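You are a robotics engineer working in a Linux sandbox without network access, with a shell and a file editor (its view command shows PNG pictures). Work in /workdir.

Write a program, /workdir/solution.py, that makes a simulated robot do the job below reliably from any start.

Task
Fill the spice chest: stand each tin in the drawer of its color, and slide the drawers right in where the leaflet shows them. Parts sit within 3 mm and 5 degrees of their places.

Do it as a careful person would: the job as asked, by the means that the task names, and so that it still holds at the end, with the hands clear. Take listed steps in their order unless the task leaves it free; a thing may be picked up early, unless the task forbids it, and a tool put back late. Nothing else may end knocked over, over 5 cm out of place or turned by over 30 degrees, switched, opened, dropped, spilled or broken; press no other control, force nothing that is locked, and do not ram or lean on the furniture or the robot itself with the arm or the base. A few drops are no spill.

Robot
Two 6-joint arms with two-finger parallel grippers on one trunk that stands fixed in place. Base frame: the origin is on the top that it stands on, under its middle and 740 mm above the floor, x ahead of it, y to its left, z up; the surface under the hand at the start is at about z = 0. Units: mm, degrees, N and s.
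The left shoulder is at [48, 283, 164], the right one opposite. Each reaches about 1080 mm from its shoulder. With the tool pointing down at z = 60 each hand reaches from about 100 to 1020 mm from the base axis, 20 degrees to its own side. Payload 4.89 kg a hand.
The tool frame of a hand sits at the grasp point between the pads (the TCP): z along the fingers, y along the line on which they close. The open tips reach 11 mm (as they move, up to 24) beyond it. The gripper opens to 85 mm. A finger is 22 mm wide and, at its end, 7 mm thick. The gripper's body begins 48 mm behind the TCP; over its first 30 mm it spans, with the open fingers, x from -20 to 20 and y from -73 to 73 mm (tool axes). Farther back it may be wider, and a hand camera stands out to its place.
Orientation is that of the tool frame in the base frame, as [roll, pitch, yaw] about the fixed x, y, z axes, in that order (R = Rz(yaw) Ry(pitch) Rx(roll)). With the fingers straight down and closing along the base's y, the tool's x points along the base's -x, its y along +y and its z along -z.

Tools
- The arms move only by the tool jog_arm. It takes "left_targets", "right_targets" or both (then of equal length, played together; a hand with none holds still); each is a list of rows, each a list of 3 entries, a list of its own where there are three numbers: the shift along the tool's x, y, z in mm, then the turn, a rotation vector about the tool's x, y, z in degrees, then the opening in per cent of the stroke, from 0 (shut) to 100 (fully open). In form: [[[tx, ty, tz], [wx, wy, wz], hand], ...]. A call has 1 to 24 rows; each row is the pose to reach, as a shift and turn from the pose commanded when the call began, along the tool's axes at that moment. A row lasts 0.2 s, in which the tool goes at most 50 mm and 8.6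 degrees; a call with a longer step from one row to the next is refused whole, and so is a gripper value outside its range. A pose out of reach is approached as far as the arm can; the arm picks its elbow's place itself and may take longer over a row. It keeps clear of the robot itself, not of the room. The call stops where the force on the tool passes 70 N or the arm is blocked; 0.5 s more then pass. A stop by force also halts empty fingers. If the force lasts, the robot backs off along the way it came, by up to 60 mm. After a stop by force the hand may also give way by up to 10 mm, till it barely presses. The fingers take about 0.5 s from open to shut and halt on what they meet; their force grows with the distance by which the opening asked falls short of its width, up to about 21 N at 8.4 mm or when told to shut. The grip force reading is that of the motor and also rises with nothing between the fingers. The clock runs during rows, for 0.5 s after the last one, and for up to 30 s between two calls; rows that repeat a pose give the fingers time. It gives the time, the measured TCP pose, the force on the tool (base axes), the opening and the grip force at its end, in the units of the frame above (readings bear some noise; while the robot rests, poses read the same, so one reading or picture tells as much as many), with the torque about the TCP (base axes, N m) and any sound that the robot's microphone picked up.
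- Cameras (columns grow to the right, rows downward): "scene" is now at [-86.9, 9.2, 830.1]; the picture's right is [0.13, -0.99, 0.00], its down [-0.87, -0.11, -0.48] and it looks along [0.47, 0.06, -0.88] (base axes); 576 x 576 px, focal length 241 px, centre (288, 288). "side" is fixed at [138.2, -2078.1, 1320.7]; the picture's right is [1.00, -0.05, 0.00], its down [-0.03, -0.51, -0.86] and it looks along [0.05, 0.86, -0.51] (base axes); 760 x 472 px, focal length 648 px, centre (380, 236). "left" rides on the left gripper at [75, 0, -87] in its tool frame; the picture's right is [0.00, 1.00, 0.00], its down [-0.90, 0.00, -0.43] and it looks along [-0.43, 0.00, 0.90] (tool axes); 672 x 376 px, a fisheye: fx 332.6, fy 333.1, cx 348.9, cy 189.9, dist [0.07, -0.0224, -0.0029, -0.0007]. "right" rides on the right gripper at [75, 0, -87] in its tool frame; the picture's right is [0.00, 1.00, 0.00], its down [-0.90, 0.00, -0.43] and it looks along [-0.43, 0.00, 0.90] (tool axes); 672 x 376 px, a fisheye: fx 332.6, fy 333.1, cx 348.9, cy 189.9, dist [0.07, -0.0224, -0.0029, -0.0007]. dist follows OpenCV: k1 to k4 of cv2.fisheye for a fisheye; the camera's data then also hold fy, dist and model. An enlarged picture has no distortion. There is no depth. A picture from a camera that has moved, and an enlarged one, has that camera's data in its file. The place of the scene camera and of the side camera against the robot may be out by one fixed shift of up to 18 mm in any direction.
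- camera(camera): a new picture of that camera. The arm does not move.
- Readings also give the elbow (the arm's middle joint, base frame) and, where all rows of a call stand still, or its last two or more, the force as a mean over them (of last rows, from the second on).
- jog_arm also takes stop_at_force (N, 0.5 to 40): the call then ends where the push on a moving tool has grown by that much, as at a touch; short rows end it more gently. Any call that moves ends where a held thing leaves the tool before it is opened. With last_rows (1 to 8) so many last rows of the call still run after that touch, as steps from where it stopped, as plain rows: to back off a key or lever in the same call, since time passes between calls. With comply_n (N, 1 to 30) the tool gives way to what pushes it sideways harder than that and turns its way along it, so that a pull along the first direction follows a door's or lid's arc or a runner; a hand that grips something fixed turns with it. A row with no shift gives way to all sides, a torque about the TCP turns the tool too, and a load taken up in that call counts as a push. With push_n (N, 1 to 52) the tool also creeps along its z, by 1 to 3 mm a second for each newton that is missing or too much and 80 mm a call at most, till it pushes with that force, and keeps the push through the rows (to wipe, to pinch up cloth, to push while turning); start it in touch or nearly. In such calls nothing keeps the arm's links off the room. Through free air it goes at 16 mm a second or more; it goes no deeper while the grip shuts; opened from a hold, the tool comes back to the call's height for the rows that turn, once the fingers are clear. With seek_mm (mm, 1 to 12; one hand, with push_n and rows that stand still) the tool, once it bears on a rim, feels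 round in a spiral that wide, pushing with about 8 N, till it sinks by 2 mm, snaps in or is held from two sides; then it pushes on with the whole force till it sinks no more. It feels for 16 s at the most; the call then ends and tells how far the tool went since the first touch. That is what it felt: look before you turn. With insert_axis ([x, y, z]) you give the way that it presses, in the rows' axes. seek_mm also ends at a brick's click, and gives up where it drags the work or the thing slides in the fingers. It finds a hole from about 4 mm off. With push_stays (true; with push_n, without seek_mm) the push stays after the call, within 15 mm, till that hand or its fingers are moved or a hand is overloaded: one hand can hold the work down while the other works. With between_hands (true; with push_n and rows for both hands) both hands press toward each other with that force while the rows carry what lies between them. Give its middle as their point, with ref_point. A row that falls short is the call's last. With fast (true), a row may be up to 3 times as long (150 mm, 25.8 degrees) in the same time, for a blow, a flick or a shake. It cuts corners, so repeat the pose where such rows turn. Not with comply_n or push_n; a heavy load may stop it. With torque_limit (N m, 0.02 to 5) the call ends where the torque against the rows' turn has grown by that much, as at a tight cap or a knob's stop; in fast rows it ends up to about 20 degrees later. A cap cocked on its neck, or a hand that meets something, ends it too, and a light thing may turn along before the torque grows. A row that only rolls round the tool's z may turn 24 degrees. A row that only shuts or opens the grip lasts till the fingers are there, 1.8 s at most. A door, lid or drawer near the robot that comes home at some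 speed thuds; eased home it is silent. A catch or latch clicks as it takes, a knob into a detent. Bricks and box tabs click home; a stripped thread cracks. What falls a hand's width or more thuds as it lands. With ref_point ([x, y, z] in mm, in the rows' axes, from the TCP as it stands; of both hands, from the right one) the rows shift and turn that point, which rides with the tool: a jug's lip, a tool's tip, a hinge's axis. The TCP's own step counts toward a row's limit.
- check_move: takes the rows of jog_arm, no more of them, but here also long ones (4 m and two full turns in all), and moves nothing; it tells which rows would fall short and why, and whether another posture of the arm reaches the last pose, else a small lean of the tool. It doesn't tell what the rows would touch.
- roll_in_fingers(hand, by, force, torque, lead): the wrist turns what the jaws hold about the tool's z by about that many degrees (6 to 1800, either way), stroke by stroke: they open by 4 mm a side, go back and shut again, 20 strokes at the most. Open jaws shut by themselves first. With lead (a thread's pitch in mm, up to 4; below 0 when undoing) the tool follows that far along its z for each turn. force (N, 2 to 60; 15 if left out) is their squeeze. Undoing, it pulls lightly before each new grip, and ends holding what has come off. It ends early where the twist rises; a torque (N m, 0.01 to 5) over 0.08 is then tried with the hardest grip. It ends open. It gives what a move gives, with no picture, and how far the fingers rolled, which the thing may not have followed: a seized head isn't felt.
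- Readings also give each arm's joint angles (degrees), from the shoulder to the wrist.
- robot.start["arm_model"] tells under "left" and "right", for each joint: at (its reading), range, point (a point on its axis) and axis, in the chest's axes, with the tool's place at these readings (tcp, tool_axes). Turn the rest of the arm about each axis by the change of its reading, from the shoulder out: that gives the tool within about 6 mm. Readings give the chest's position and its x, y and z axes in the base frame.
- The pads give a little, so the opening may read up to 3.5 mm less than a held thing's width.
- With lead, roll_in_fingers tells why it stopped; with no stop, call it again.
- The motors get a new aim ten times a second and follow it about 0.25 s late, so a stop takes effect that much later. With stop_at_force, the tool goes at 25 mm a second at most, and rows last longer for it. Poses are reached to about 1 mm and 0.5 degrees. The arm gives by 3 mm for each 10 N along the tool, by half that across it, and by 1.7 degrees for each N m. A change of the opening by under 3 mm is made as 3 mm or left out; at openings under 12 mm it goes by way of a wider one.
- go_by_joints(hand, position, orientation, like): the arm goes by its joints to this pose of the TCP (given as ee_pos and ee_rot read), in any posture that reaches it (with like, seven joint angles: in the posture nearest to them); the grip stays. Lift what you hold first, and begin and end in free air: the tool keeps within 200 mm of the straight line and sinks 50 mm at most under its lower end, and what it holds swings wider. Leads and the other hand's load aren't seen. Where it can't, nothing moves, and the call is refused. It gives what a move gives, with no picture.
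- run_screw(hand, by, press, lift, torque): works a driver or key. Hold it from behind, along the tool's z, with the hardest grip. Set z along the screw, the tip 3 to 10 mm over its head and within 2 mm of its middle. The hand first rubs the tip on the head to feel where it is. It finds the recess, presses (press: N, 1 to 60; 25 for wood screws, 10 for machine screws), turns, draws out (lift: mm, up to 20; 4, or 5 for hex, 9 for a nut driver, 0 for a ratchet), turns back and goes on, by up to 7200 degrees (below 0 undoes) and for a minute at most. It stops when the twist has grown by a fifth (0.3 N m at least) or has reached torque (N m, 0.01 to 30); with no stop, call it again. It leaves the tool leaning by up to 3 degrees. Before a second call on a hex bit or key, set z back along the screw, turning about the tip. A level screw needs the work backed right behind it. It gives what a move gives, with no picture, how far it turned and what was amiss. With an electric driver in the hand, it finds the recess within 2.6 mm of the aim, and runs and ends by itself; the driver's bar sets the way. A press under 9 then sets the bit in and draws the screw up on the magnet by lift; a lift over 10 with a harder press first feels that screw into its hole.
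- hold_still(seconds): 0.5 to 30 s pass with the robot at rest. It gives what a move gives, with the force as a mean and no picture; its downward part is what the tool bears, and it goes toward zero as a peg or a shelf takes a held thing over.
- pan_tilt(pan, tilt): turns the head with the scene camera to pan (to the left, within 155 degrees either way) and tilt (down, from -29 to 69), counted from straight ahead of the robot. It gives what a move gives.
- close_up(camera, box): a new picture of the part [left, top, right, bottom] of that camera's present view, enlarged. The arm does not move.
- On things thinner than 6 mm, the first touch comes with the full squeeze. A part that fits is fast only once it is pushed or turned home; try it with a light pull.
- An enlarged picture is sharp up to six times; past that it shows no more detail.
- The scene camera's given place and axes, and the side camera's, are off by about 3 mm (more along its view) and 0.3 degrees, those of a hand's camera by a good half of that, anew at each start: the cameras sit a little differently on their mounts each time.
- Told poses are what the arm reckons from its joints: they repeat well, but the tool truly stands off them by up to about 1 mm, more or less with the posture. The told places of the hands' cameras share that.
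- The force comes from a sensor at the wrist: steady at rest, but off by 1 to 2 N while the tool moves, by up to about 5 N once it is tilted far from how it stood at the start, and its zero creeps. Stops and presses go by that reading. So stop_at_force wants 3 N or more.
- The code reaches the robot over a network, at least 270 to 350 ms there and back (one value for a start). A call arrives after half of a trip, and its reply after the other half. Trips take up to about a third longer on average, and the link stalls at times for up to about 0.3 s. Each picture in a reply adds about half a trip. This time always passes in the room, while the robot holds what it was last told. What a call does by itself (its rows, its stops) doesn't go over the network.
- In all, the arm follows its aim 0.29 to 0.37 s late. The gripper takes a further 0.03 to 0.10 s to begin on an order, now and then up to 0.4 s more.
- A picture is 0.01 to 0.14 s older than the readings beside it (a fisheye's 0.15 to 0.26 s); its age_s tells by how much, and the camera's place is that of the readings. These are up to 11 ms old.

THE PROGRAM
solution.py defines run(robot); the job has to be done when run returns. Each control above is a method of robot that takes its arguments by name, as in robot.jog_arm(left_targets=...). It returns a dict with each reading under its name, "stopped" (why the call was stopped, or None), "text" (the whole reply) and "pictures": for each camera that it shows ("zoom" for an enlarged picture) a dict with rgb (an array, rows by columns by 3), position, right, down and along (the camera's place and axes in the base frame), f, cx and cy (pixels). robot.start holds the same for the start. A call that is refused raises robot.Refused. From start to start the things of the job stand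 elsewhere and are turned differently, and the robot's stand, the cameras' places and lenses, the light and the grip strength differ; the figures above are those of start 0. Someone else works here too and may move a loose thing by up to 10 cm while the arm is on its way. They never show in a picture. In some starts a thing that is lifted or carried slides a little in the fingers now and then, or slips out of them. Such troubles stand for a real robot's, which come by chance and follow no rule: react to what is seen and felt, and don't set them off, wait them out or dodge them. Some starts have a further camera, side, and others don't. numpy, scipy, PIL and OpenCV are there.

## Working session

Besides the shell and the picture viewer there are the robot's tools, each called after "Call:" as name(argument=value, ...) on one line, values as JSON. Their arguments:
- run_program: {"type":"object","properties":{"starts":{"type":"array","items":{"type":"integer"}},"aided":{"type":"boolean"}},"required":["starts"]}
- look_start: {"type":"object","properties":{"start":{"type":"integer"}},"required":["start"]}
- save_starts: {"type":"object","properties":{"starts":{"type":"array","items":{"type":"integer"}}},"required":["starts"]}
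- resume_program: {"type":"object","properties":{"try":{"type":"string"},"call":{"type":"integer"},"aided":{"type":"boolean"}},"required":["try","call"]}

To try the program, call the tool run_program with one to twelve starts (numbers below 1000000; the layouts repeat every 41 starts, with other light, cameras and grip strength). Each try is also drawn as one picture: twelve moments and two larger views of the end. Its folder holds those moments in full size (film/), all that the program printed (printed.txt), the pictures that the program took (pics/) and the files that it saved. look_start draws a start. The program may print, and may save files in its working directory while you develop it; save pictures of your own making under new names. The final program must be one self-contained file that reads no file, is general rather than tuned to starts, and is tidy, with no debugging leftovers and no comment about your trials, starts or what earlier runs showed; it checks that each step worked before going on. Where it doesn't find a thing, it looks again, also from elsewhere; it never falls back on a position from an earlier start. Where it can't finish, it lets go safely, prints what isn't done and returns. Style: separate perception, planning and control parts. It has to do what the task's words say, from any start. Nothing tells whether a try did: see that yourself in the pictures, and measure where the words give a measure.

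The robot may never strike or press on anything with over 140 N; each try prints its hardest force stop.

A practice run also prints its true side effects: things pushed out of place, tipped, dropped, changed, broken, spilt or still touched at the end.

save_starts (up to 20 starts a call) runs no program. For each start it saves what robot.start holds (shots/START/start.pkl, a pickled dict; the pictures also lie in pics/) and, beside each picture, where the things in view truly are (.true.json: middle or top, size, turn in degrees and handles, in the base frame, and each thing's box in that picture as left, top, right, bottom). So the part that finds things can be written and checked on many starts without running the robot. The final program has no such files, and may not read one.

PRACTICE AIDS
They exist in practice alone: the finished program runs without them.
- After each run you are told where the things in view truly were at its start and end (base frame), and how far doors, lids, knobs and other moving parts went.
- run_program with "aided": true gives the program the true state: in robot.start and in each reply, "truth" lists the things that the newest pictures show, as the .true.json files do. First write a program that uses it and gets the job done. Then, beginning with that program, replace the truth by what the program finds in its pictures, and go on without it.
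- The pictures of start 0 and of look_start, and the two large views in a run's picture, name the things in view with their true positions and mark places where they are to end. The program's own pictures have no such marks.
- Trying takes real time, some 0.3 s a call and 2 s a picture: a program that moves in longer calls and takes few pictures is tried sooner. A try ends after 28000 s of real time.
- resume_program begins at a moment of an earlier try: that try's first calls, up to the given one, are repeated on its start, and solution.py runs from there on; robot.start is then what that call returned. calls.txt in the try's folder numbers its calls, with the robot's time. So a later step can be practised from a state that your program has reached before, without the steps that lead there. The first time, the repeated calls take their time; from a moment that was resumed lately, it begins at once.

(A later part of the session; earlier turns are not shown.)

```bash
cd /workdir && cat src/30_views.py
```

```text
# ======================================================================================
# Perception: pictures, and fitting a shape to them
# ======================================================================================

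def ramp(values, none, full):
    return np.clip((values - none) / (full - none), 0, 1)


@dataclass
class Camera:
    """A hand's camera: its told place on the tool, how far it truly sits from that place (in
    its own axes), and the board's colour as it sees it."""

    mount: np.ndarray
    offset: np.ndarray = field(default_factory=lambda: np.zeros(3))
    board_tone: np.ndarray = None


def told_pose(picture):
    axes = np.array([picture["right"], picture["down"], picture["along"]], float).T
    return frame(Rotation.from_matrix(axes).as_matrix(), picture["position"])


class View:
    """An enlarged picture with the place that it was taken from."""

    def __init__(self, picture, camera, robot_balls):
        self.camera, self.told = camera, told_pose(picture)
        self.rot, self.tool = self.told[:3, :3], self.told @ inverse(camera.mount)
        self.focal = float(picture["f"])
        self.centre = np.array([picture["cx"], picture["cy"]], float) - 0.5
        self.light = cv2.GaussianBlur(picture["rgb"].astype(np.float32), (0, 0), 0.9) + 10
        self.tone = np.log(self.light)
        self.open = self._open_pixels(robot_balls)
        self._likeness = {}

    @property
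    def eye(self):
        return self.told[:3, 3] + self.rot @ self.camera.offset

    def likeness(self, colour):
        """How much each pixel has this colour, from 0 to 1.

        Colours are judged against the board's, which takes out the light and the camera's cast.
        """
        if not self._likeness:
            tone = cv2.GaussianBlur(self.tone, (0, 0), 0.8) - self.camera.board_tone
            red, green, blue = tone.transpose(2, 0, 1)
            warm = 0.62 * (red - green) - 0.78 * (blue - green)
            pink = 0.78 * (red - green) + 0.62 * (blue - green)
            pale = ramp(np.abs(pink), 0.08, 0.04) * ramp(green, -1.3, -0.9)
            self._likeness = {
                "red": ramp(pink, 0.18, 0.34),
                "yellow": ramp(warm, 0.1, 0.4) * ramp(pink, -0.02, -0.12),
                "blue": ramp(warm, -0.4, -0.58),
                "green": ramp(green - red, 0.1, 0.3) * ramp(pink, -0.08, -0.2) * ramp(warm, -0.55, -0.45),
                "cream": ramp(warm, -0.03, -0.13) * ramp(warm, -0.38, -0.3) * pale,
                "wood": ramp(warm, 0.08, 0.22) * ramp(pink, 0, 0.04) * ramp(pink, 0.26, 0.18),
                "board": ramp(np.abs(warm), 0.16, 0.1) * pale}
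        return self._likeness[colour]

    def _open_pixels(self, balls):
        """1 where the robot itself is not in the picture."""
        mask = np.ones(self.tone.shape[:2], np.uint8)
        way = balls[:, :3] - self.eye
        distance = np.linalg.norm(way, axis=1)
        seen = (way @ self.rot[:, 2] > 0.3 * distance) & (distance > 1.5 * balls[:, 3])
        a = unit(np.cross(way[seen], self.rot[:, 1]))
        b = unit(np.cross(way[seen], a))
        angles = np.arange(12)[:, None, None] * np.pi / 6
        rims = balls[seen, :3] + 1.15 * balls[seen, 3:] * (np.cos(angles) * a + np.sin(angles) * b)
        for rim in self.project(rims).transpose(1, 0, 2):
            cv2.fillConvexPoly(mask, np.clip(rim, -5000, 5000).astype(np.int32), 0)
        mask[:3], mask[-3:], mask[:, :3], mask[:, -3:] = 0, 0, 0, 0
        return mask.astype(np.float32)

    def unmasked(self):
        """The same view, taking the robot as part of the picture."""
        view = copy.copy(self)
        view.open = np.pad(np.ones(np.subtract(self.open.shape, 6), np.float32), 3)
        return view

    def project(self, points):
        local = (points - self.eye) @ self.rot
        return local[..., :2] * (self.focal / np.maximum(local[..., 2:], 1.0)) + self.centre

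    def rays(self, pixels):
        flat = (np.asarray(pixels, float) - self.centre) / self.focal
        return np.concatenate([flat, np.ones(flat.shape[:-1] + (1,))], -1) @ self.rot.T

    def pixel_size(self, point):
        return max((point - self.eye) @ self.rot[:, 2], 1.0) / self.focal

    def may_show(self, centre, size):
        half = np.array(self.open.shape[::-1]) / 2
        return np.all(np.abs(self.project(centre) - half) < half + 0.8 * size / self.pixel_size(centre))

    @staticmethod
    def read(image, pixels):
        """Image values at any array of pixel places; 0 outside."""
        count = pixels.size // 2
        places = np.zeros((count // 1024 + 1, 1024, 2), np.float32)
        places.reshape(-1, 2)[:count] = pixels.reshape(-1, 2)
        values = cv2.remap(image, places, None, cv2.INTER_LINEAR)
        return values.reshape(-1, *image.shape[2:])[:count].reshape(pixels.shape[:-1] + image.shape[2:])

    def at(self, image, points):
        return self.read(image, self.project(points))


def edges_facing(shape, eye):
    """The edge points that the shape turns to an eye, all in the shape's own frame.

    Gives their places, the directions across and along each edge as seen from the eye, and
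    which of them lie on the outline.
    """
    sight = unit(eye - shape.spine)
    faces_a, faces_b = dot(shape.normal_a, sight) > 0, dot(shape.normal_b, sight) > 0
    across = np.cross(shape.tangent, sight)
    index = np.flatnonzero(np.where(shape.outer, faces_a | faces_b, faces_a & faces_b)
                           & (dot(across, across) > 0.07))
    corner = shape.normal_a + shape.normal_b
    clear = shape.spine + (shape.radius[:, None] + 0.15) * corner
    index = index[~shape.boxes.sight(eye, clear[index])[0]]
    corner, clear, across = corner[index], clear[index], unit(across[index])
    across *= np.where(dot(across, corner) < 0, -1, 1)[:, None]
    outline = (faces_a ^ faces_b)[index]
    points = shape.spine[index] + shape.radius[index, None] * np.where(outline[:, None], across, unit(corner))
    outline[outline] = ~shape.boxes.sight(eye, (clear + across)[outline])[1]
    return points, across, shape.tangent[index], outline


def visible_edges(shape, pose, view, screens):
    """Those edge points that the view shows past the robot and the `screens`, in the base frame."""
    points, across, along, outline = edges_facing(shape, apply(inverse(pose), view.eye))
    points, rot = apply(pose, points), pose[:3, :3].T
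    keep = view.at(view.open, points) > 0.99
    keep[keep] = ~screens.sight(view.eye, points[keep] + 4 * unit(view.eye - points[keep]))[0]
    return points[keep], across[keep] @ rot, along[keep] @ rot, outline[keep]


def edge_offsets(view, points, across, along, reach, likeness=None):
    """Looks across each edge point, within `reach`, for where the picture has that edge.

    Gives the offsets and how clear the edges are, from 0 to 1. With `likeness`, only edges
    count at which the thing's colour ends.
    """
    pixel = view.pixel_size(points.mean(0))
    reach = max(reach, 2.5 * pixel)
    step = max(0.6 * pixel, reach / 12)
    count, side = int(np.ceil(reach / step)), max(2, round(2.0 / step))
    offsets = np.arange(-count - side, count + side + 1) * step
    middle = view.project(points)
    pixels = (middle[:, None, None]
              + offsets[:, None, None] * (view.project(points + across) - middle)[:, None, None]
              + np.array([-1.0, 0, 1])[:, None] * (view.project(points + along) - middle)[:, None, None])
    light = view.read(view.light, pixels).mean(2)
    light /= light.mean(1, keepdims=True) + 1
    inner = slice(side, -side)
    change = np.linalg.norm(np.roll(light, -1, 1) - np.roll(light, 1, 1), axis=2)[:, inner]
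    free = view.read(view.open, pixels[:, :, 1]) > 0.99
    change *= (np.roll(free, 2, 1) & np.roll(free, -2, 1))[:, inner]
    response = np.sqrt(change)
    if likeness is not None:
        total = np.cumsum(view.read(likeness, pixels).mean(2), 1)
        drop = (2 * total[:, inner] - total[:, :-2 * side] - total[:, 2 * side:]) / side
        response *= np.clip(drop, 0, 1)
    response *= np.exp(-0.5 * (offsets[inner] / reach) ** 2)
    rows = np.arange(len(points))
    best = response.argmax(1)
    inside = (best > 0) & (best < 2 * count)
    best = np.clip(best, 1, 2 * count - 1)
    before, peak, after = (change[rows, best + k] for k in (-1, 0, 1))
    fine = np.clip(0.5 * (before - after) / np.minimum(before - 2 * peak + after, -1e-6), -1, 1)
    return (best - count + fine) * step, inside * np.clip(response[rows, best] / 0.4, 0, 1) ** 2


@dataclass
class Company:
    """What else is about: boxes that may hide a thing, and those of them that share its colour."""

    screens: Boxes = NOTHING
    kin: Boxes = NOTHING

    def before(self, centre, size, view):
        """The screens that may come between the camera and a ball round the thing."""
        line = np.linspace(centre, view.eye, 14)
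        return self.screens.where(self.screens.distances(line).min(0) < size + 20)

    def other_colour(self, view, points, across):
        """Which outline points have another colour beyond them."""
        return ~self.kin.sight(view.eye, points + 3 * across)[1]


FREE = (60, 60, 60, 40, 40, 40)
NO_TURN = (60, 60, 60, 0.002, 0.002, 0.002)
ON_ITS_BASE = (60, 60, 0.002, 0.002, 0.002, 40)
NUDGED = (1, 1, 0.002, 0.002, 0.002, 0.1)
BETWEEN_PADS = (0.6, 0.6, 0.3, 0.15, 0.15, 0.8)
SLIDING = (3, 3, 0.3, 0.15, 0.15, 3)
DANGLING = (30, 30, 0.3, 0.15, 0.15, 40)
IN_ITS_TRAY = (2, 1, 0.002, 0.002, 0.002, 1)
ROUGH = (6, 6, 4, 3)


def fit(shape, pose, views, company, colour=None, rough=(), fine=(2.2, 1.6, 1.2, 1.0),
        freedom=FREE, axes=np.eye(3)):
    """Moves the shape until its edges lie on those in the views.

    The `rough` rounds use the outline of the colour alone, the `fine` ones all edges; each
    number is a round's reach. `freedom` tells how far the pose may be off: along the `axes`
    in mm, then about them in degrees.
    """
    centre = apply(pose, shape.middle)
    views = [view for view in views if view.may_show(centre, shape.size)]
    screens = [company.before(centre, shape.size, view) for view in views]
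    springs = np.kron(np.eye(2), axes) / (np.array(freedom) * (1, 1, 1, *[np.pi / 180] * 3))
    stiffness = springs @ springs.T
    moved = np.zeros(6)
    for reach, by_colour in [(r, True) for r in rough] + [(r, False) for r in fine]:
        centre, rows = apply(pose, shape.middle), []
        for view, screen in zip(views, screens):
            points, across, along, outline = visible_edges(shape, pose, view, screen)
            if by_colour:
                outline &= company.other_colour(view, points, across)
                points, across, along = points[outline], across[outline], along[outline]
            if len(points) < 8:
                continue
            offsets, clear = edge_offsets(view, points, across, along, reach,
                                          view.likeness(colour) if by_colour else None)
            doubt = 0.3 + 0.003 * np.linalg.norm(centre - view.eye) + 0.3 * view.pixel_size(centre)
            rows.append(np.column_stack([across, np.cross(points - centre, across), offsets,
                                         clear / doubt ** 2]))
        if not rows:
            continue
        rows = np.concatenate(rows)
        slope, offsets, step = rows[:, :6], rows[:, 6], np.zeros(6)
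        for softness in (1.0, 0.5, 0.3, 0.3):
            weight = rows[:, 7] / (1 + ((offsets - slope @ step) / (softness * reach)) ** 2)
            normal = (slope.T * weight) @ slope
            damping = 1e-3 * np.diag(np.diag(normal))
            step = np.linalg.solve(normal + stiffness + damping,
                                   slope.T @ (weight * offsets) - stiffness @ moved)
        moved += step
        rot = turn(np.degrees(step[3:]))
        pose = frame(rot, centre + step[:3] - rot @ centre) @ pose
    return pose


def best_shift(shape, pose, views, company, shifts):
    """The pose after that one of the shifts which lays the most of its edges on those in the views."""
    centre, votes = apply(pose, shape.middle), np.zeros(len(shifts))
    for view in [view for view in views if view.may_show(centre, shape.size)]:
        points, across, *_ = visible_edges(shape, pose, view, company.before(centre, shape.size, view))
        points, across = points[::2] + shifts[:, None], across[::2] * max(0.6, view.pixel_size(centre))
        change = view.at(view.tone, points + across) - view.at(view.tone, points - across)
        votes += (np.minimum(np.linalg.norm(change, axis=2), 0.4) * view.at(view.open, points)).sum(1)
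    return shifted(pose, shifts[votes.argmax()])


def agreement(shape, pose, views, company, colour):
    """How well the views bear out the pose, from 0 to 1, and how much of the thing they show.

    The second figure is about 1 where the best view shows the whole outline.
    """
    centre, total, weights = apply(pose, shape.middle), 0.0, []
    for view in [view for view in views if view.may_show(centre, shape.size)]:
        screens = company.before(centre, shape.size, view)
        points, across, along, outline = visible_edges(shape, pose, view, screens)
        if outline.sum() < 8:
            continue
        pixel = view.pixel_size(centre)
        offsets, clear = edge_offsets(view, points, across, along, 1.5)
        slack = 0.25 + 0.5 * pixel + shape.size / 200
        on_edge = np.mean(np.sqrt(clear) * np.exp(-0.5 * (offsets / slack) ** 2))
        points, across, likeness = points[outline], across[outline], view.likeness(colour)
        inside, outside = (view.at(likeness, points + s * (1.2 + 1.5 * pixel) * across) for s in (-1, 1))
        stands_out = np.mean(inside - 0.7 * outside * company.other_colour(view, points, across))
        weights.append(outline.sum() * shape.spacing / shape.girth)
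        total += weights[-1] * (0.72 * on_edge + 0.28 * stands_out)
    return (total / sum(weights), max(weights)) if weights else (0.0, 0.0)


def with_lid(pose, views, company):
    """A tin's pose, turned over if its lettering, on its lid and high on its ends, says so."""
    lid = lattice(np.arange(-18, 19), np.arange(-11, 12), [TIN_HEIGHT])
    band = lattice([TIN_LENGTH / 2], np.arange(-13, 14), np.arange(24, 33))
    faces = [(Z, lid, None), (-Z, None, lid * (1, 1, 0))]
    faces += [(s * X, band * (s, 1, 1), band * (s, 1, -1) + TIN_HEIGHT * Z) for s in (-1, 1)]

    def ink(view, points):
        if points is None:
            return 0.08
        points = apply(pose, points)
        points = points[(view.at(view.open, points) > 0.99) & ~company.screens.sight(view.eye, points)[0]]
        tones = view.at(view.tone, points).mean(1)
        return np.percentile(np.abs(tones - np.median(tones)), 92) if len(points) > 150 else np.nan

    vote = 0.0
    for view, (normal, lettered, blank) in itertools.product(views, faces):
        facing = unit(apply(inverse(pose), view.eye) - TIN.middle) @ normal
        if facing > 0.3:
            vote += facing * np.nan_to_num(np.clip((ink(view, lettered) - ink(view, blank)) / 0.06, -1, 1))
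    return pose if vote >= 0 else pose @ frame(turn(180 * X), TIN_HEIGHT * Z)


def find_eye_offset(views):
    """Where the camera truly sits, in its own axes, from how it sees the open fingers."""
    shifts, offsets = lattice(*[np.arange(-5.6, 5.7, 0.7)] * 2, np.arange(-9, 9.1, 1.5)), []
    for view in map(View.unmasked, views):
        pads = best_shift(PADS, view.tool, [view], Company(), shifts @ view.rot.T)
        pads = fit(PADS, pads, [view], Company(), fine=(1, 0.7, 0.7), freedom=NO_TURN)
        offsets.append((view.tool - pads)[:3, 3] @ view.rot)
    return views[0].camera.offset + np.median(offsets, 0)


def find_board_tone(views):
    """The board's colour: that of the brighter half of the top in front of the robot."""
    points = lattice(np.arange(180, 460, 8), np.arange(-400, 500, 8), [BOARD_THICKNESS])
    tones = np.concatenate([view.at(view.tone, points)[view.at(view.open, points) > 0.99] for view in views])
    return np.median(tones[tones[:, 1] > np.percentile(tones[:, 1], 55)], 0)


def find_board(views):
    """The board's pose: the rectangle of its size that holds the most of its colour."""
    cell, best = 5.0, (-np.inf, None)
    grid = lattice(np.arange(0, 750, cell), np.arange(-700, 800, cell), [BOARD_THICKNESS])
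    for yaw in range(-12, 13, 3):
        points = grid @ turn(yaw * Z).T
        seen = np.array([view.at(view.open, points) for view in views])
        votes = np.array([2 * view.at(view.likeness("board"), points) - 1 for view in views])
        votes = ((votes * seen).sum(0) / np.maximum(seen.sum(0), 1)).reshape(150, -1)
        size = tuple(int(side / cell) + 1 for side in (BOARD.high - BOARD.low)[1::-1])
        sums = cv2.boxFilter(votes + 0.3, -1, size, borderType=cv2.BORDER_CONSTANT).ravel()
        if sums.max() > best[0]:
            best = (sums.max(), frame(turn(yaw * Z), points[sums.argmax()] * (1, 1, 0)))
    return fit(BOARD, best[1], views, Company(), "board", rough=(20, 20, 10, 5, 3), fine=(),
               freedom=ON_ITS_BASE)
```

```bash
cd /workdir && cat src/35_finding.py
```

```text
# ======================================================================================
# Perception: finding things
# ======================================================================================

# Levels of agreement between a pose and the pictures.
STILL_THERE, FOUND, SURE = 0.5, 0.58, 0.74
# The share of its outline from which on a thing counts as seen whole.
WHOLE = 0.85
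# Levels of evidence for a tin in a tray.
MAYBE_IN, LIKELY_IN, SURELY_IN = 0.58, 0.8, 1.0


def spun(ups, step, span=360):
    """Rotations that bring each of a thing's own directions upward, at every heading."""
    return [turn(yaw * Z) @ least_turn(unit(np.asarray(up, float)), Z)
            for up in ups for yaw in np.arange(0, span, step)]


def leaning(count):
    """Upward directions of a thing that stands, or leans over an edge."""
    return [Z] + [turn(a * Z) @ turn(19 * X) @ Z for a in np.arange(count) * 360 / count]


def all_round(count):
    """Directions spread evenly over the sphere."""
    z, angle = np.linspace(-1, 1, 2 * count + 1)[1::2], np.arange(count) * np.pi * (3 - 5 ** 0.5)
    return np.column_stack([np.sqrt(1 - z * z) * np.cos(angle), np.sqrt(1 - z * z) * np.sin(angle), z])


# For each shape the turns that it is likely to have, then all that it can have.
TURNS = {TIN: (spun(leaning(6) + [X, Y], 15, 180), spun([u for u in all_round(70) if u[2] > 0], 15, 180)),
         DRAWER: (spun(leaning(6), 15), spun(all_round(50), 18)),
         FULL_DRAWER: (spun(leaning(6), 15), spun(all_round(50), 18)),
         CHEST: ([turn(yaw * Z) for yaw in range(-15, 16, 5)], spun([Z], 6))}


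def silhouette(view, boxes):
    mask = np.zeros(view.open.shape, np.uint8)
    for centre, axes, half in zip(boxes.centre, boxes.axes, boxes.half):
        corners = centre + (half * lattice(*[(-1, 1)] * 3)) @ axes.T
        if ((corners - view.eye) @ view.rot[:, 2]).min() > 5:
            outline = cv2.convexHull(np.clip(view.project(corners), -5000, 5000).astype(np.int32))
            cv2.fillConvexPoly(mask, outline, 1)
    return mask > 0


@dataclass
class Patch:
    """A patch of one colour in a view: about where it is, its radius and its area."""

    view: View
    spot: np.ndarray
    radius: float
    area: float

    def rank(self):
        """Low for a large patch that is seen from straight above."""
        return -self.area * unit(self.view.eye - self.spot)[2] ** 3

    def repeats(self, other):
        return self.view is other.view and np.linalg.norm(self.spot - other.spot) < 15


def patches(view, colour, explained, ground, lift=25.0):
    """Patches of the colour outside the `explained` boxes, placed `lift` above the `ground`."""
    mask = (view.likeness(colour) * view.open > 0.5) & ~silhouette(view, explained)
    mask = cv2.morphologyEx(mask.astype(np.uint8), cv2.MORPH_CLOSE, np.ones((3, 3)))
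    mask = cv2.morphologyEx(mask, cv2.MORPH_OPEN, np.ones((5, 5)))
    found = []
    for left, top, width, height, count in cv2.connectedComponentsWithStats(mask)[2][1:]:
        if count < 150:
            continue
        ray = unit(view.rays((left + width / 2, top + height / 2)))
        line = view.eye + np.arange(60, 900, 2)[:, None] * ray
        landed = (ground.distance(line) < lift) | (line[:, 2] < lift)
        if landed.any():
            spot = line[landed.argmax()]
            pixel = view.pixel_size(spot)
            found.append(Patch(view, spot, max(width, height) * pixel / 2, count * pixel ** 2))
    return found


def evidence(view, colour, scale, margin):
    """Reduced maps of a view: edges in six directions, then the colour and its absence."""
    def reduced(image):
        return cv2.resize(image, None, fx=scale, fy=scale, interpolation=cv2.INTER_AREA)

    tone, seen, likeness = reduced(view.tone), reduced(view.open), reduced(view.likeness(colour))
    down, right = np.gradient(tone, axis=(0, 1))
    slopes = [np.linalg.norm(np.cos(a) * right + np.sin(a) * down, axis=2) for a in np.arange(6) * np.pi / 6]
    maps = [cv2.dilate(ramp(slopes[k] - slopes[k - 3], 0, 0.1).astype(np.float32), np.ones((2, 2)))
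            for k in range(6)] + [likeness, 1 - likeness]
    unseen = [0.35] * 6 + [0.6, 0.85]
    return np.array([np.pad(cv2.GaussianBlur(image * seen + fill * (1 - seen), (0, 0), 0.6), margin,
                            constant_values=fill) for image, fill in zip(maps, unseen)], np.float32)


@functools.cache
def template(shape, direction):
    points, across, _, outline = edges_facing(shape, shape.middle + 300 * unit(np.array(direction)))
    return points[::2] - shape.middle, across[::2], outline[::2]


def guesses(shape, colour, patch, turns):
    """Slides the shape, in each of the turns, over a patch; gives the best distinct poses."""
    view, cell = patch.view, shape.size / 24
    scale = min(view.pixel_size(patch.spot) / cell, 1.0)
    play = int(np.clip(abs(patch.radius - 0.7 * shape.size) / cell + 6, 6, 24))
    margin = 60 + play
    windows = sliding_window_view(evidence(view, colour, scale, margin), (2 * play + 1,) * 2, axis=(1, 2))
    ranked = []
    for rot in turns:
        points, across, outline = template(shape, tuple(np.round(7 * unit(view.eye - patch.spot) @ rot)))
        pose = frame(rot, patch.spot - rot @ shape.middle)
        points = patch.spot + points @ rot.T
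        middle = view.project(points)
        normal = unit(view.project(points + across @ rot.T) - middle)
        middle = (middle + 0.5) * scale - 0.5
        direction = np.round(np.arctan2(normal[:, 1], normal[:, 0]) * 6 / np.pi).astype(int) % 6
        score = 0
        for layer, places in ((direction, middle), (6, (middle - 1.5 * normal)[outline]),
                              (7, (middle + 1.5 * normal)[outline])):
            column, row = np.clip(np.round(places).astype(int) + margin - play, 0,
                                  np.subtract(windows.shape[2:0:-1], 1)).T
            score = score + windows[layer, row, column].mean(0)
        row, column = np.unravel_index(score.argmax(), score.shape)
        shift = view.rot[:, :2] @ (column - play, row - play) * view.pixel_size(patch.spot) / scale
        ranked.append((score.max(), shifted(pose, shift)))
    best = []
    for score, pose in sorted(ranked, key=lambda entry: -entry[0]):
        if len(best) < 6 and not any(close(pose, other, 20, 25) for _, other in best):
            best.append((score, pose))
    return best


def identify(shapes, colour, patch, views, company, possible):
    """Which of the shapes the patch is, and how it lies: (agreement, shape, pose)."""
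    best = (0.0, None, None)
    for stage in range(2):
        tried = [(score, shape, pose) for shape in shapes
                 for score, pose in guesses(shape, colour, patch, TURNS[shape][stage])]
        tried.sort(key=lambda entry: -entry[0])
        for score, shape, pose in tried[:10]:
            if score < tried[0][0] - (0.12 if best[0] > SURE else 0.3):
                break
            wide = shape.size / 10
            pose = fit(shape, pose, [patch.view], company, colour, rough=(wide, wide), fine=(),
                       freedom=(8, 8, 3, 10, 10, 20))
            pose = fit(shape, pose, views, company, colour, rough=ROUGH)
            quality, shown = agreement(shape, pose, views, company, colour)
            if shown > 0.6 and quality > best[0] and possible(shape, pose):
                best = (quality, shape, pose)
        if best[0] > SURE or best[0] < 0.25:
            break
    return best


@dataclass(eq=False)
class Thing:
    """`pose` is where it was last seen; it is `lost` while it is not known to be there."""

    name: str
    colour: str
    shape: Shape
    pose: np.ndarray = None
    lost: bool = True

    @property
    def middle(self):
        return apply(self.pose, self.shape.middle)


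class Scene:
    """What is known of the things, kept up to date from pictures."""

    def __init__(self):
        self.board, self.chest = Thing("board", "board", BOARD), Thing("chest", "wood", CHEST)
        self.tins = {colour: Thing(f"{colour} tin", colour, TIN) for colour in LEAFLET}
        self.drawers = {colour: Thing(f"{colour} drawer", colour, DRAWER) for colour in LEAFLET}
        self.parts = [*self.drawers.values(), *self.tins.values()]
        self.things = [self.board, self.chest, *self.parts]
        self.held = None
        self.room_origin = None

    # ----- how things stand to each other

    def bay(self, colour):
        """The pose of the drawer of this colour when it is right in."""
        return slid(self.chest.pose, BAYS[LEAFLET[colour]])

    def loaded(self, colour):
        tin, drawer = self.tins[colour], self.drawers[colour]
        if tin.pose is None or drawer.pose is None or tin is self.held:
            return False
        off = inverse(drawer.pose @ TIN_SEAT) @ tin.pose
        return bool(np.all(np.abs(off[:3, 3]) < (9, 6, 6)) and tilt(off) < 9 and abs(off[0, 0]) > 0.97)

    def miss(self, colour):
        """The step from where a tin should stand in its tray to where it does."""
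        return (self.tins[colour].pose - self.drawers[colour].pose @ TIN_AIM)[:3, 3]

    def off_centre(self, colour):
        return np.linalg.norm(self.miss(colour))

    def way_left(self, colour):
        """How far the drawer has still to slide, or None if it does not lie in the mouth of its bay."""
        drawer = self.drawers[colour]
        if drawer.pose is None or drawer is self.held or self.chest.pose is None:
            return None
        off = inverse(self.bay(colour)) @ drawer.pose
        rear = apply(off, TRAY_LENGTH * X)
        inside = 3 < rear[0] < TRAY_LENGTH + 5 and np.all(np.abs(rear[1:]) < 5) and off[0, 0] > 0.98
        return -off[0, 3] if inside and off[2, 2] > 0.98 else None

    def riders(self, thing):
        """The things that move along with this one."""
        if thing is self.chest:
            return [rider for colour, drawer in self.drawers.items() if self.way_left(colour) is not None
                    for rider in (drawer, *self.riders(drawer))]
        return [self.tins[thing.colour]] if thing.shape is DRAWER and self.loaded(thing.colour) else []

    def carried(self):
        """The tins that stand in drawers and the drawers that lie in bays."""
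        return [rider for thing in self.things for rider in self.riders(thing)]

    def moving(self, thing, pose):
        """The poses of a thing and its riders if it goes to `pose`, or away (None)."""
        riders = self.riders(thing)
        step = None if pose is None or not riders else pose @ inverse(thing.pose)
        return {thing: pose, **{rider: None if step is None else step @ rider.pose for rider in riders}}

    def put(self, thing, pose):
        for each, new in self.moving(thing, pose).items():
            each.pose = new
        thing.lost = False

    def hulls(self, changes=()):
        poses = {thing: thing.pose for thing in self.things} | dict(changes)
        return Boxes.joined(thing.shape.hull.at(pose) for thing, pose in poses.items() if pose is not None)

    def company(self, colour, but):
        others = [thing for thing in self.things if not thing.lost and thing not in but]
        return Company(Boxes.joined(thing.shape.boxes.at(thing.pose) for thing in others),
                       Boxes.joined(thing.shape.hull.at(thing.pose) for thing in others
                                    if thing.colour == colour))

    def on_the_top(self, point):
        """Whether a point is where the parts can be: before the leaflet and short of the next job."""
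        x, y = (point - self.room_origin)[:2]
        return point[0] > 20 and x < 172 and -570 < y < 640 and point[2] < 150

    def over_the_board(self, point):
        return np.all(np.abs(apply(inverse(self.board.pose), point)[:2]) < BOARD.high[:2])

    # ----- following things in pictures

    def update(self, views, focus=()):
        """Checks the things that the views show and looks for those that are lost.

        The things in `focus` are measured anew; the others only if they are seen to have moved.
        """
        if self.board.lost:
            self._find_board(views)
        if self.board.lost:
            return
        self.board.pose = fit(BOARD, self.board.pose, views, self.company("board", but=[self.board]),
                              fine=(4, 3, 2, 1.5), freedom=NUDGED)
        if self.chest.lost or self._follow(self.chest, views, self.chest in focus) < STILL_THERE:
            self._find_chest(views)
        if self.room_origin is None:
            return
        doubtful = {}
        for part in sorted(self.parts, key=lambda part: part is not self.held):
            if not part.lost and (part in focus or part is not self.held):
                quality = self._follow(part, views, part in focus)
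                if quality < (STILL_THERE if part in self.carried() else SURE) and part is not self.held:
                    doubtful[part] = quality
        for part in doubtful:
            part.lost = True
        for colour in LEAFLET:
            self._find_parts(colour, views, doubtful)
        for part, quality in doubtful.items():
            part.lost &= quality < STILL_THERE
        for tin, drawer in zip(self.tins.values(), self.drawers.values()):
            if not drawer.lost and (tin.lost or self.loaded(tin.colour)):
                self._check_tray(tin, drawer, views)
            if self.loaded(tin.colour):
                self._seat(tin, drawer)

    def _check_tray(self, tin, drawer, views):
        """Settles whether a tin stands in its drawer or lies on it, where its colour does not give it away.

        The evidence is how well its own edges fit, and how well it accounts for those of the
        drawer that are not to be seen.
        """
        colour, seat, loaded = tin.colour, drawer.pose @ TIN_SEAT, self.loaded(tin.colour)
        company, others = self.company(colour, but=[tin]), self.company(colour, but=[tin, drawer])
        if agreement(TIN, seat, views, company, colour)[1] < 0.45:
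            tin.lost &= not loaded
            return
        bare = agreement(DRAWER, drawer.pose, views, others, colour)[0]

        def weighed(pose):
            cover = Company(Boxes.joined([others.screens, TIN.boxes.at(pose)]), others.kin)
            gain = agreement(DRAWER, drawer.pose, views, cover, colour)[0] - bare
            return agreement(TIN, pose, views, company, colour)[0] + 2 * gain, pose

        level, pose = max((weighed(fit(TIN, slid(seat, x * X), views, company, freedom=IN_ITS_TRAY,
                                       axes=seat[:3, :3])) for x in (-3, 0, 3)), key=lambda entry: entry[0])
        if loaded:
            tin.pose, tin.lost = (tin.pose, False) if level > MAYBE_IN else (None, True)
        elif level > (LIKELY_IN if len(views) > 1 else SURELY_IN):
            self.put(tin, pose)
        elif len(views) > 1:
            patch = min((Patch(view, apply(seat, TIN.middle), TIN.size, 1.0) for view in views), key=Patch.rank)
            pose = identify([TIN], colour, patch, views, company,
                            lambda shape, pose: self._rests(shape, pose, views, but=[tin]))[2]
            if pose is not None and weighed(pose)[0] > SURELY_IN:
                self.put(tin, with_lid(pose, views, company))

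    @staticmethod
    def _seat(tin, drawer):
        """Stands a tin that is in its drawer squarely on the floor of the tray."""
        off = inverse(drawer.pose @ TIN_SEAT) @ tin.pose
        tin.pose = drawer.pose @ TIN_SEAT @ frame(turn(180 * (off[0, 0] < 0) * Z),
                                                  np.clip(off[:3, 3], -TIN_PLAY, TIN_PLAY))

    def _find_board(self, views):
        pose = find_board(views)
        if agreement(BOARD, pose, views, Company(), "board")[0] > FOUND:
            self.put(self.board, pose)

    def _find_chest(self, views):
        """Tries the wooden patches on the board, and takes the best fit that stands on it."""
        self.chest.lost, company, best = True, self.company("wood", but=[self.chest]), FOUND
        found = [patch for view in views for patch in patches(view, "wood", NOTHING, NOTHING, lift=90)
                 if self.over_the_board(patch.spot) and 12000 < patch.area < 90000]
        for patch in sorted(found, key=Patch.rank)[:5]:
            pose = identify([CHEST], "wood", patch, views, Company(),
                            lambda shape, pose: self.over_the_board(apply(pose, shape.middle)))[2]
            if pose is None:
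                continue
            pose = frame(turn(heading(pose) * Z), (*pose[:2, 3], BOARD_THICKNESS))
            pose = best_shift(CHEST, pose, views, company, lattice(*[np.arange(-20, 21)] * 2, [0]))
            pose = fit(CHEST, pose, views, company, freedom=ON_ITS_BASE)
            quality = agreement(CHEST, pose, views, company, "wood")[0]
            if quality > best:
                best = quality
                self.put(self.chest, pose)
            if best > SURE:
                break
        if self.room_origin is None and not self.chest.lost:
            self.room_origin = self.board.pose[:3, 3]

    def _follow(self, thing, views, in_focus):
        """Fits a thing near where it was and tells how well that went; 1 if it is not in view.

        The less likely a change is, the better it has to explain the pictures.
        """
        shape, company = thing.shape, self.company(thing.colour, but=[thing])
        if agreement(shape, thing.pose, views, company, thing.colour)[1] < (0.16 if in_focus else 0.75):
            return 1.0
        best, chosen = (-np.inf, 0.0), None
        for index, (handicap, pose) in enumerate(self._candidates(thing, views, company, in_focus)):
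            quality = agreement(shape, pose, views, company, thing.colour)[0]
            if quality - handicap > best[0]:
                best, chosen = (quality - handicap, quality), pose if in_focus or index else thing.pose
            if best[1] > (0.88 if in_focus else SURE):
                break
        if best[1] > STILL_THERE:
            self.put(thing, chosen)
        return best[1]

    def _candidates(self, thing, views, company, in_focus):
        """Fitted poses with their handicaps: unmoved, slid and turned a little, then freely fitted."""
        shape, held, carried = thing.shape, thing is self.held, thing in self.carried()
        pivot, angles = thing.middle, (0,)
        if held:
            axes, freedom, pivot = views[0].tool[:3, [2, 0, 1]], BETWEEN_PADS, views[0].tool[:3, 3]
            angles += tuple(np.kron((4, 9, 15, 22, 30, 40, 50, 61, 73, 86), (1, -1)))
        elif carried or thing is self.chest:
            axes, freedom = thing.pose[:3, :3], ON_ITS_BASE
        else:
            flat = np.abs(thing.pose[2, :3]).max() > 1 - 1e-6
            axes, freedom = np.eye(3), FREE if in_focus and not flat else ON_ITS_BASE
            angles += (7, -7, 15, -15)

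        def snug(start):
            pose = fit(shape, start, views, company, freedom=freedom, axes=axes)
            return self._settled(thing, pose, views) if freedom is FREE else pose

        yield 0.0, snug(thing.pose)
        if held and shape is DRAWER:
            freedom = SLIDING
        for angle in angles:
            start = frame(turn(angle * axes[:, 2]), pivot) @ frame(pos=-pivot) @ thing.pose
            for reach in (3, 12):
                shifts = lattice(*[np.arange(-reach, reach + 1)] * 2, [0]) @ axes.T
                handicap = 0.02 + (reach + min(abs(angle), 30)) / 400
                yield handicap, snug(best_shift(shape, start, views, company, shifts))
        if held:
            for angle in (0, 30, -30, 60, -60):
                start = frame(turn(angle * axes[:, 2]), pivot) @ frame(pos=-pivot) @ thing.pose
                yield 0.15, fit(shape, start, views, company, thing.colour, (16, 12, 9) + ROUGH,
                                freedom=DANGLING, axes=axes)
        elif not (carried or thing is self.chest):
            pose = self._settled(thing, fit(shape, thing.pose, views, company, thing.colour, ROUGH), views)
            if self._rests(shape, pose, views, but=[thing, *self.riders(thing)]):
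                yield 0.08, pose

    def _rests(self, shape, pose, views, but):
        """Whether a thing at this pose neither floats nor cuts into another."""
        others = [thing for thing in self.things if not thing.lost and thing not in but]
        skin, boxes = apply(pose, shape.skin), shape.boxes.at(pose)
        gaps = [skin[:, 2].min()]
        for other in others:
            gaps += [other.shape.boxes.at(other.pose).distance(skin).min(),
                     boxes.distance(apply(other.pose, other.shape.skin)).min()]
        distance = min(np.linalg.norm(view.eye - skin.mean(0)) for view in views)
        return abs(min(gaps)) < 0.025 * distance and self.on_the_top(skin.mean(0))

    def _settled(self, thing, pose, views):
        """If the thing seems to lie flat on something, the best pose in which it does."""
        rot, middle = pose[:3, :3], apply(pose, thing.shape.middle)
        up = rot[:, np.abs(rot[2]).argmax()]
        up = up * np.sign(up[2])
        if up[2] < np.cos(np.radians(10)):
            return pose
        level = frame(pos=middle) @ frame(least_turn(up, Z)) @ frame(pos=-middle) @ pose
        foot = apply(level, thing.shape.corners)[:, 2].min()
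        company = self.company(thing.colour, but=[thing, *self.riders(thing)])
        probes = middle * (1, 1, 0) + lattice((-8, 8), (-8, 8), foot + np.arange(9, -10, -0.1))
        solid = probes[(company.screens.distance(probes) <= 0) | (probes[:, 2] <= 0), 2]
        if not len(solid) or solid.max() > foot + 8.9:
            return pose
        sight = min((view.eye - middle for view in views), key=np.linalg.norm)
        company = self.company(thing.colour, but=[thing])
        level = fit(thing.shape, shifted(level, (solid.max() + 0.05 - foot) * sight / sight[2]), views,
                    company, fine=(3, 2.2, 1.6, 1.2, 1.0), freedom=ON_ITS_BASE)
        free, flat = (agreement(thing.shape, p, views, company, thing.colour)[0] for p in (pose, level))
        return level if flat > free - 0.1 else pose

    def _find_parts(self, colour, views, doubtful):
        """Accounts for the patches of a colour that no known thing explains."""
        tin, drawer, tried = self.tins[colour], self.drawers[colour], []
        ground = self.hulls({part: None for part in self.parts})
        for _ in range(6):
            known = [part for part in self.parts if not part.lost and colour in (part.colour, "cream")]
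            explained = Boxes.joined(part.shape.hull.at(part.pose).grown(6) for part in known)
            wanted = [part for part in (tin, drawer) if part.lost]
            fresh = [patch for view in views for patch in patches(view, colour, explained, ground)
                     if self.on_the_top(patch.spot) and patch.area > (500 if wanted else 1400)
                     and not any(patch.repeats(other) for other in tried)]
            if not fresh:
                return
            tried.append(min(fresh, key=Patch.rank))
            candidates = [part for part in wanted or (tin, drawer) if part is not self.held]
            if candidates:
                self._account_for(tried[-1], views, candidates, doubtful)

    def _account_for(self, patch, views, candidates, doubtful):
        """Puts one of the candidates where the patch is, if that beats what is known of it.

        A fit that is partly hidden counts only for a part that is missing.
        """
        colour = candidates[0].colour
        tin, drawer = self.tins[colour], self.drawers[colour]
        shapes = [part.shape for part in candidates]
        if drawer in candidates and tin is not self.held:
            shapes.append(FULL_DRAWER)
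        company = self.company(colour, but=candidates)

        def possible(shape, pose):
            return self._rests(shape, pose, views, but=candidates + [tin] * (shape is FULL_DRAWER))

        quality, shape, pose = identify(shapes, colour, patch, views, company, possible)
        if pose is None:
            return
        part = tin if shape is TIN else drawer
        rival = doubtful.get(part, 0)
        missing = part.lost and rival < STILL_THERE
        whole = agreement(shape, pose, views, company, colour)[1] > WHOLE
        if not (missing or whole) or quality < max(FOUND if missing and whole else SURE, rival + 0.08):
            return
        if shape is TIN:
            pose = with_lid(pose, views, company)
        if shape is DRAWER and self.loaded(colour):
            tin.lost, tin.pose = True, None
        part.pose, part.lost = pose, False
        if shape is FULL_DRAWER:
            self.put(tin, pose @ TIN_SEAT)
        self.put(part, self._settled(part, pose, views))
```

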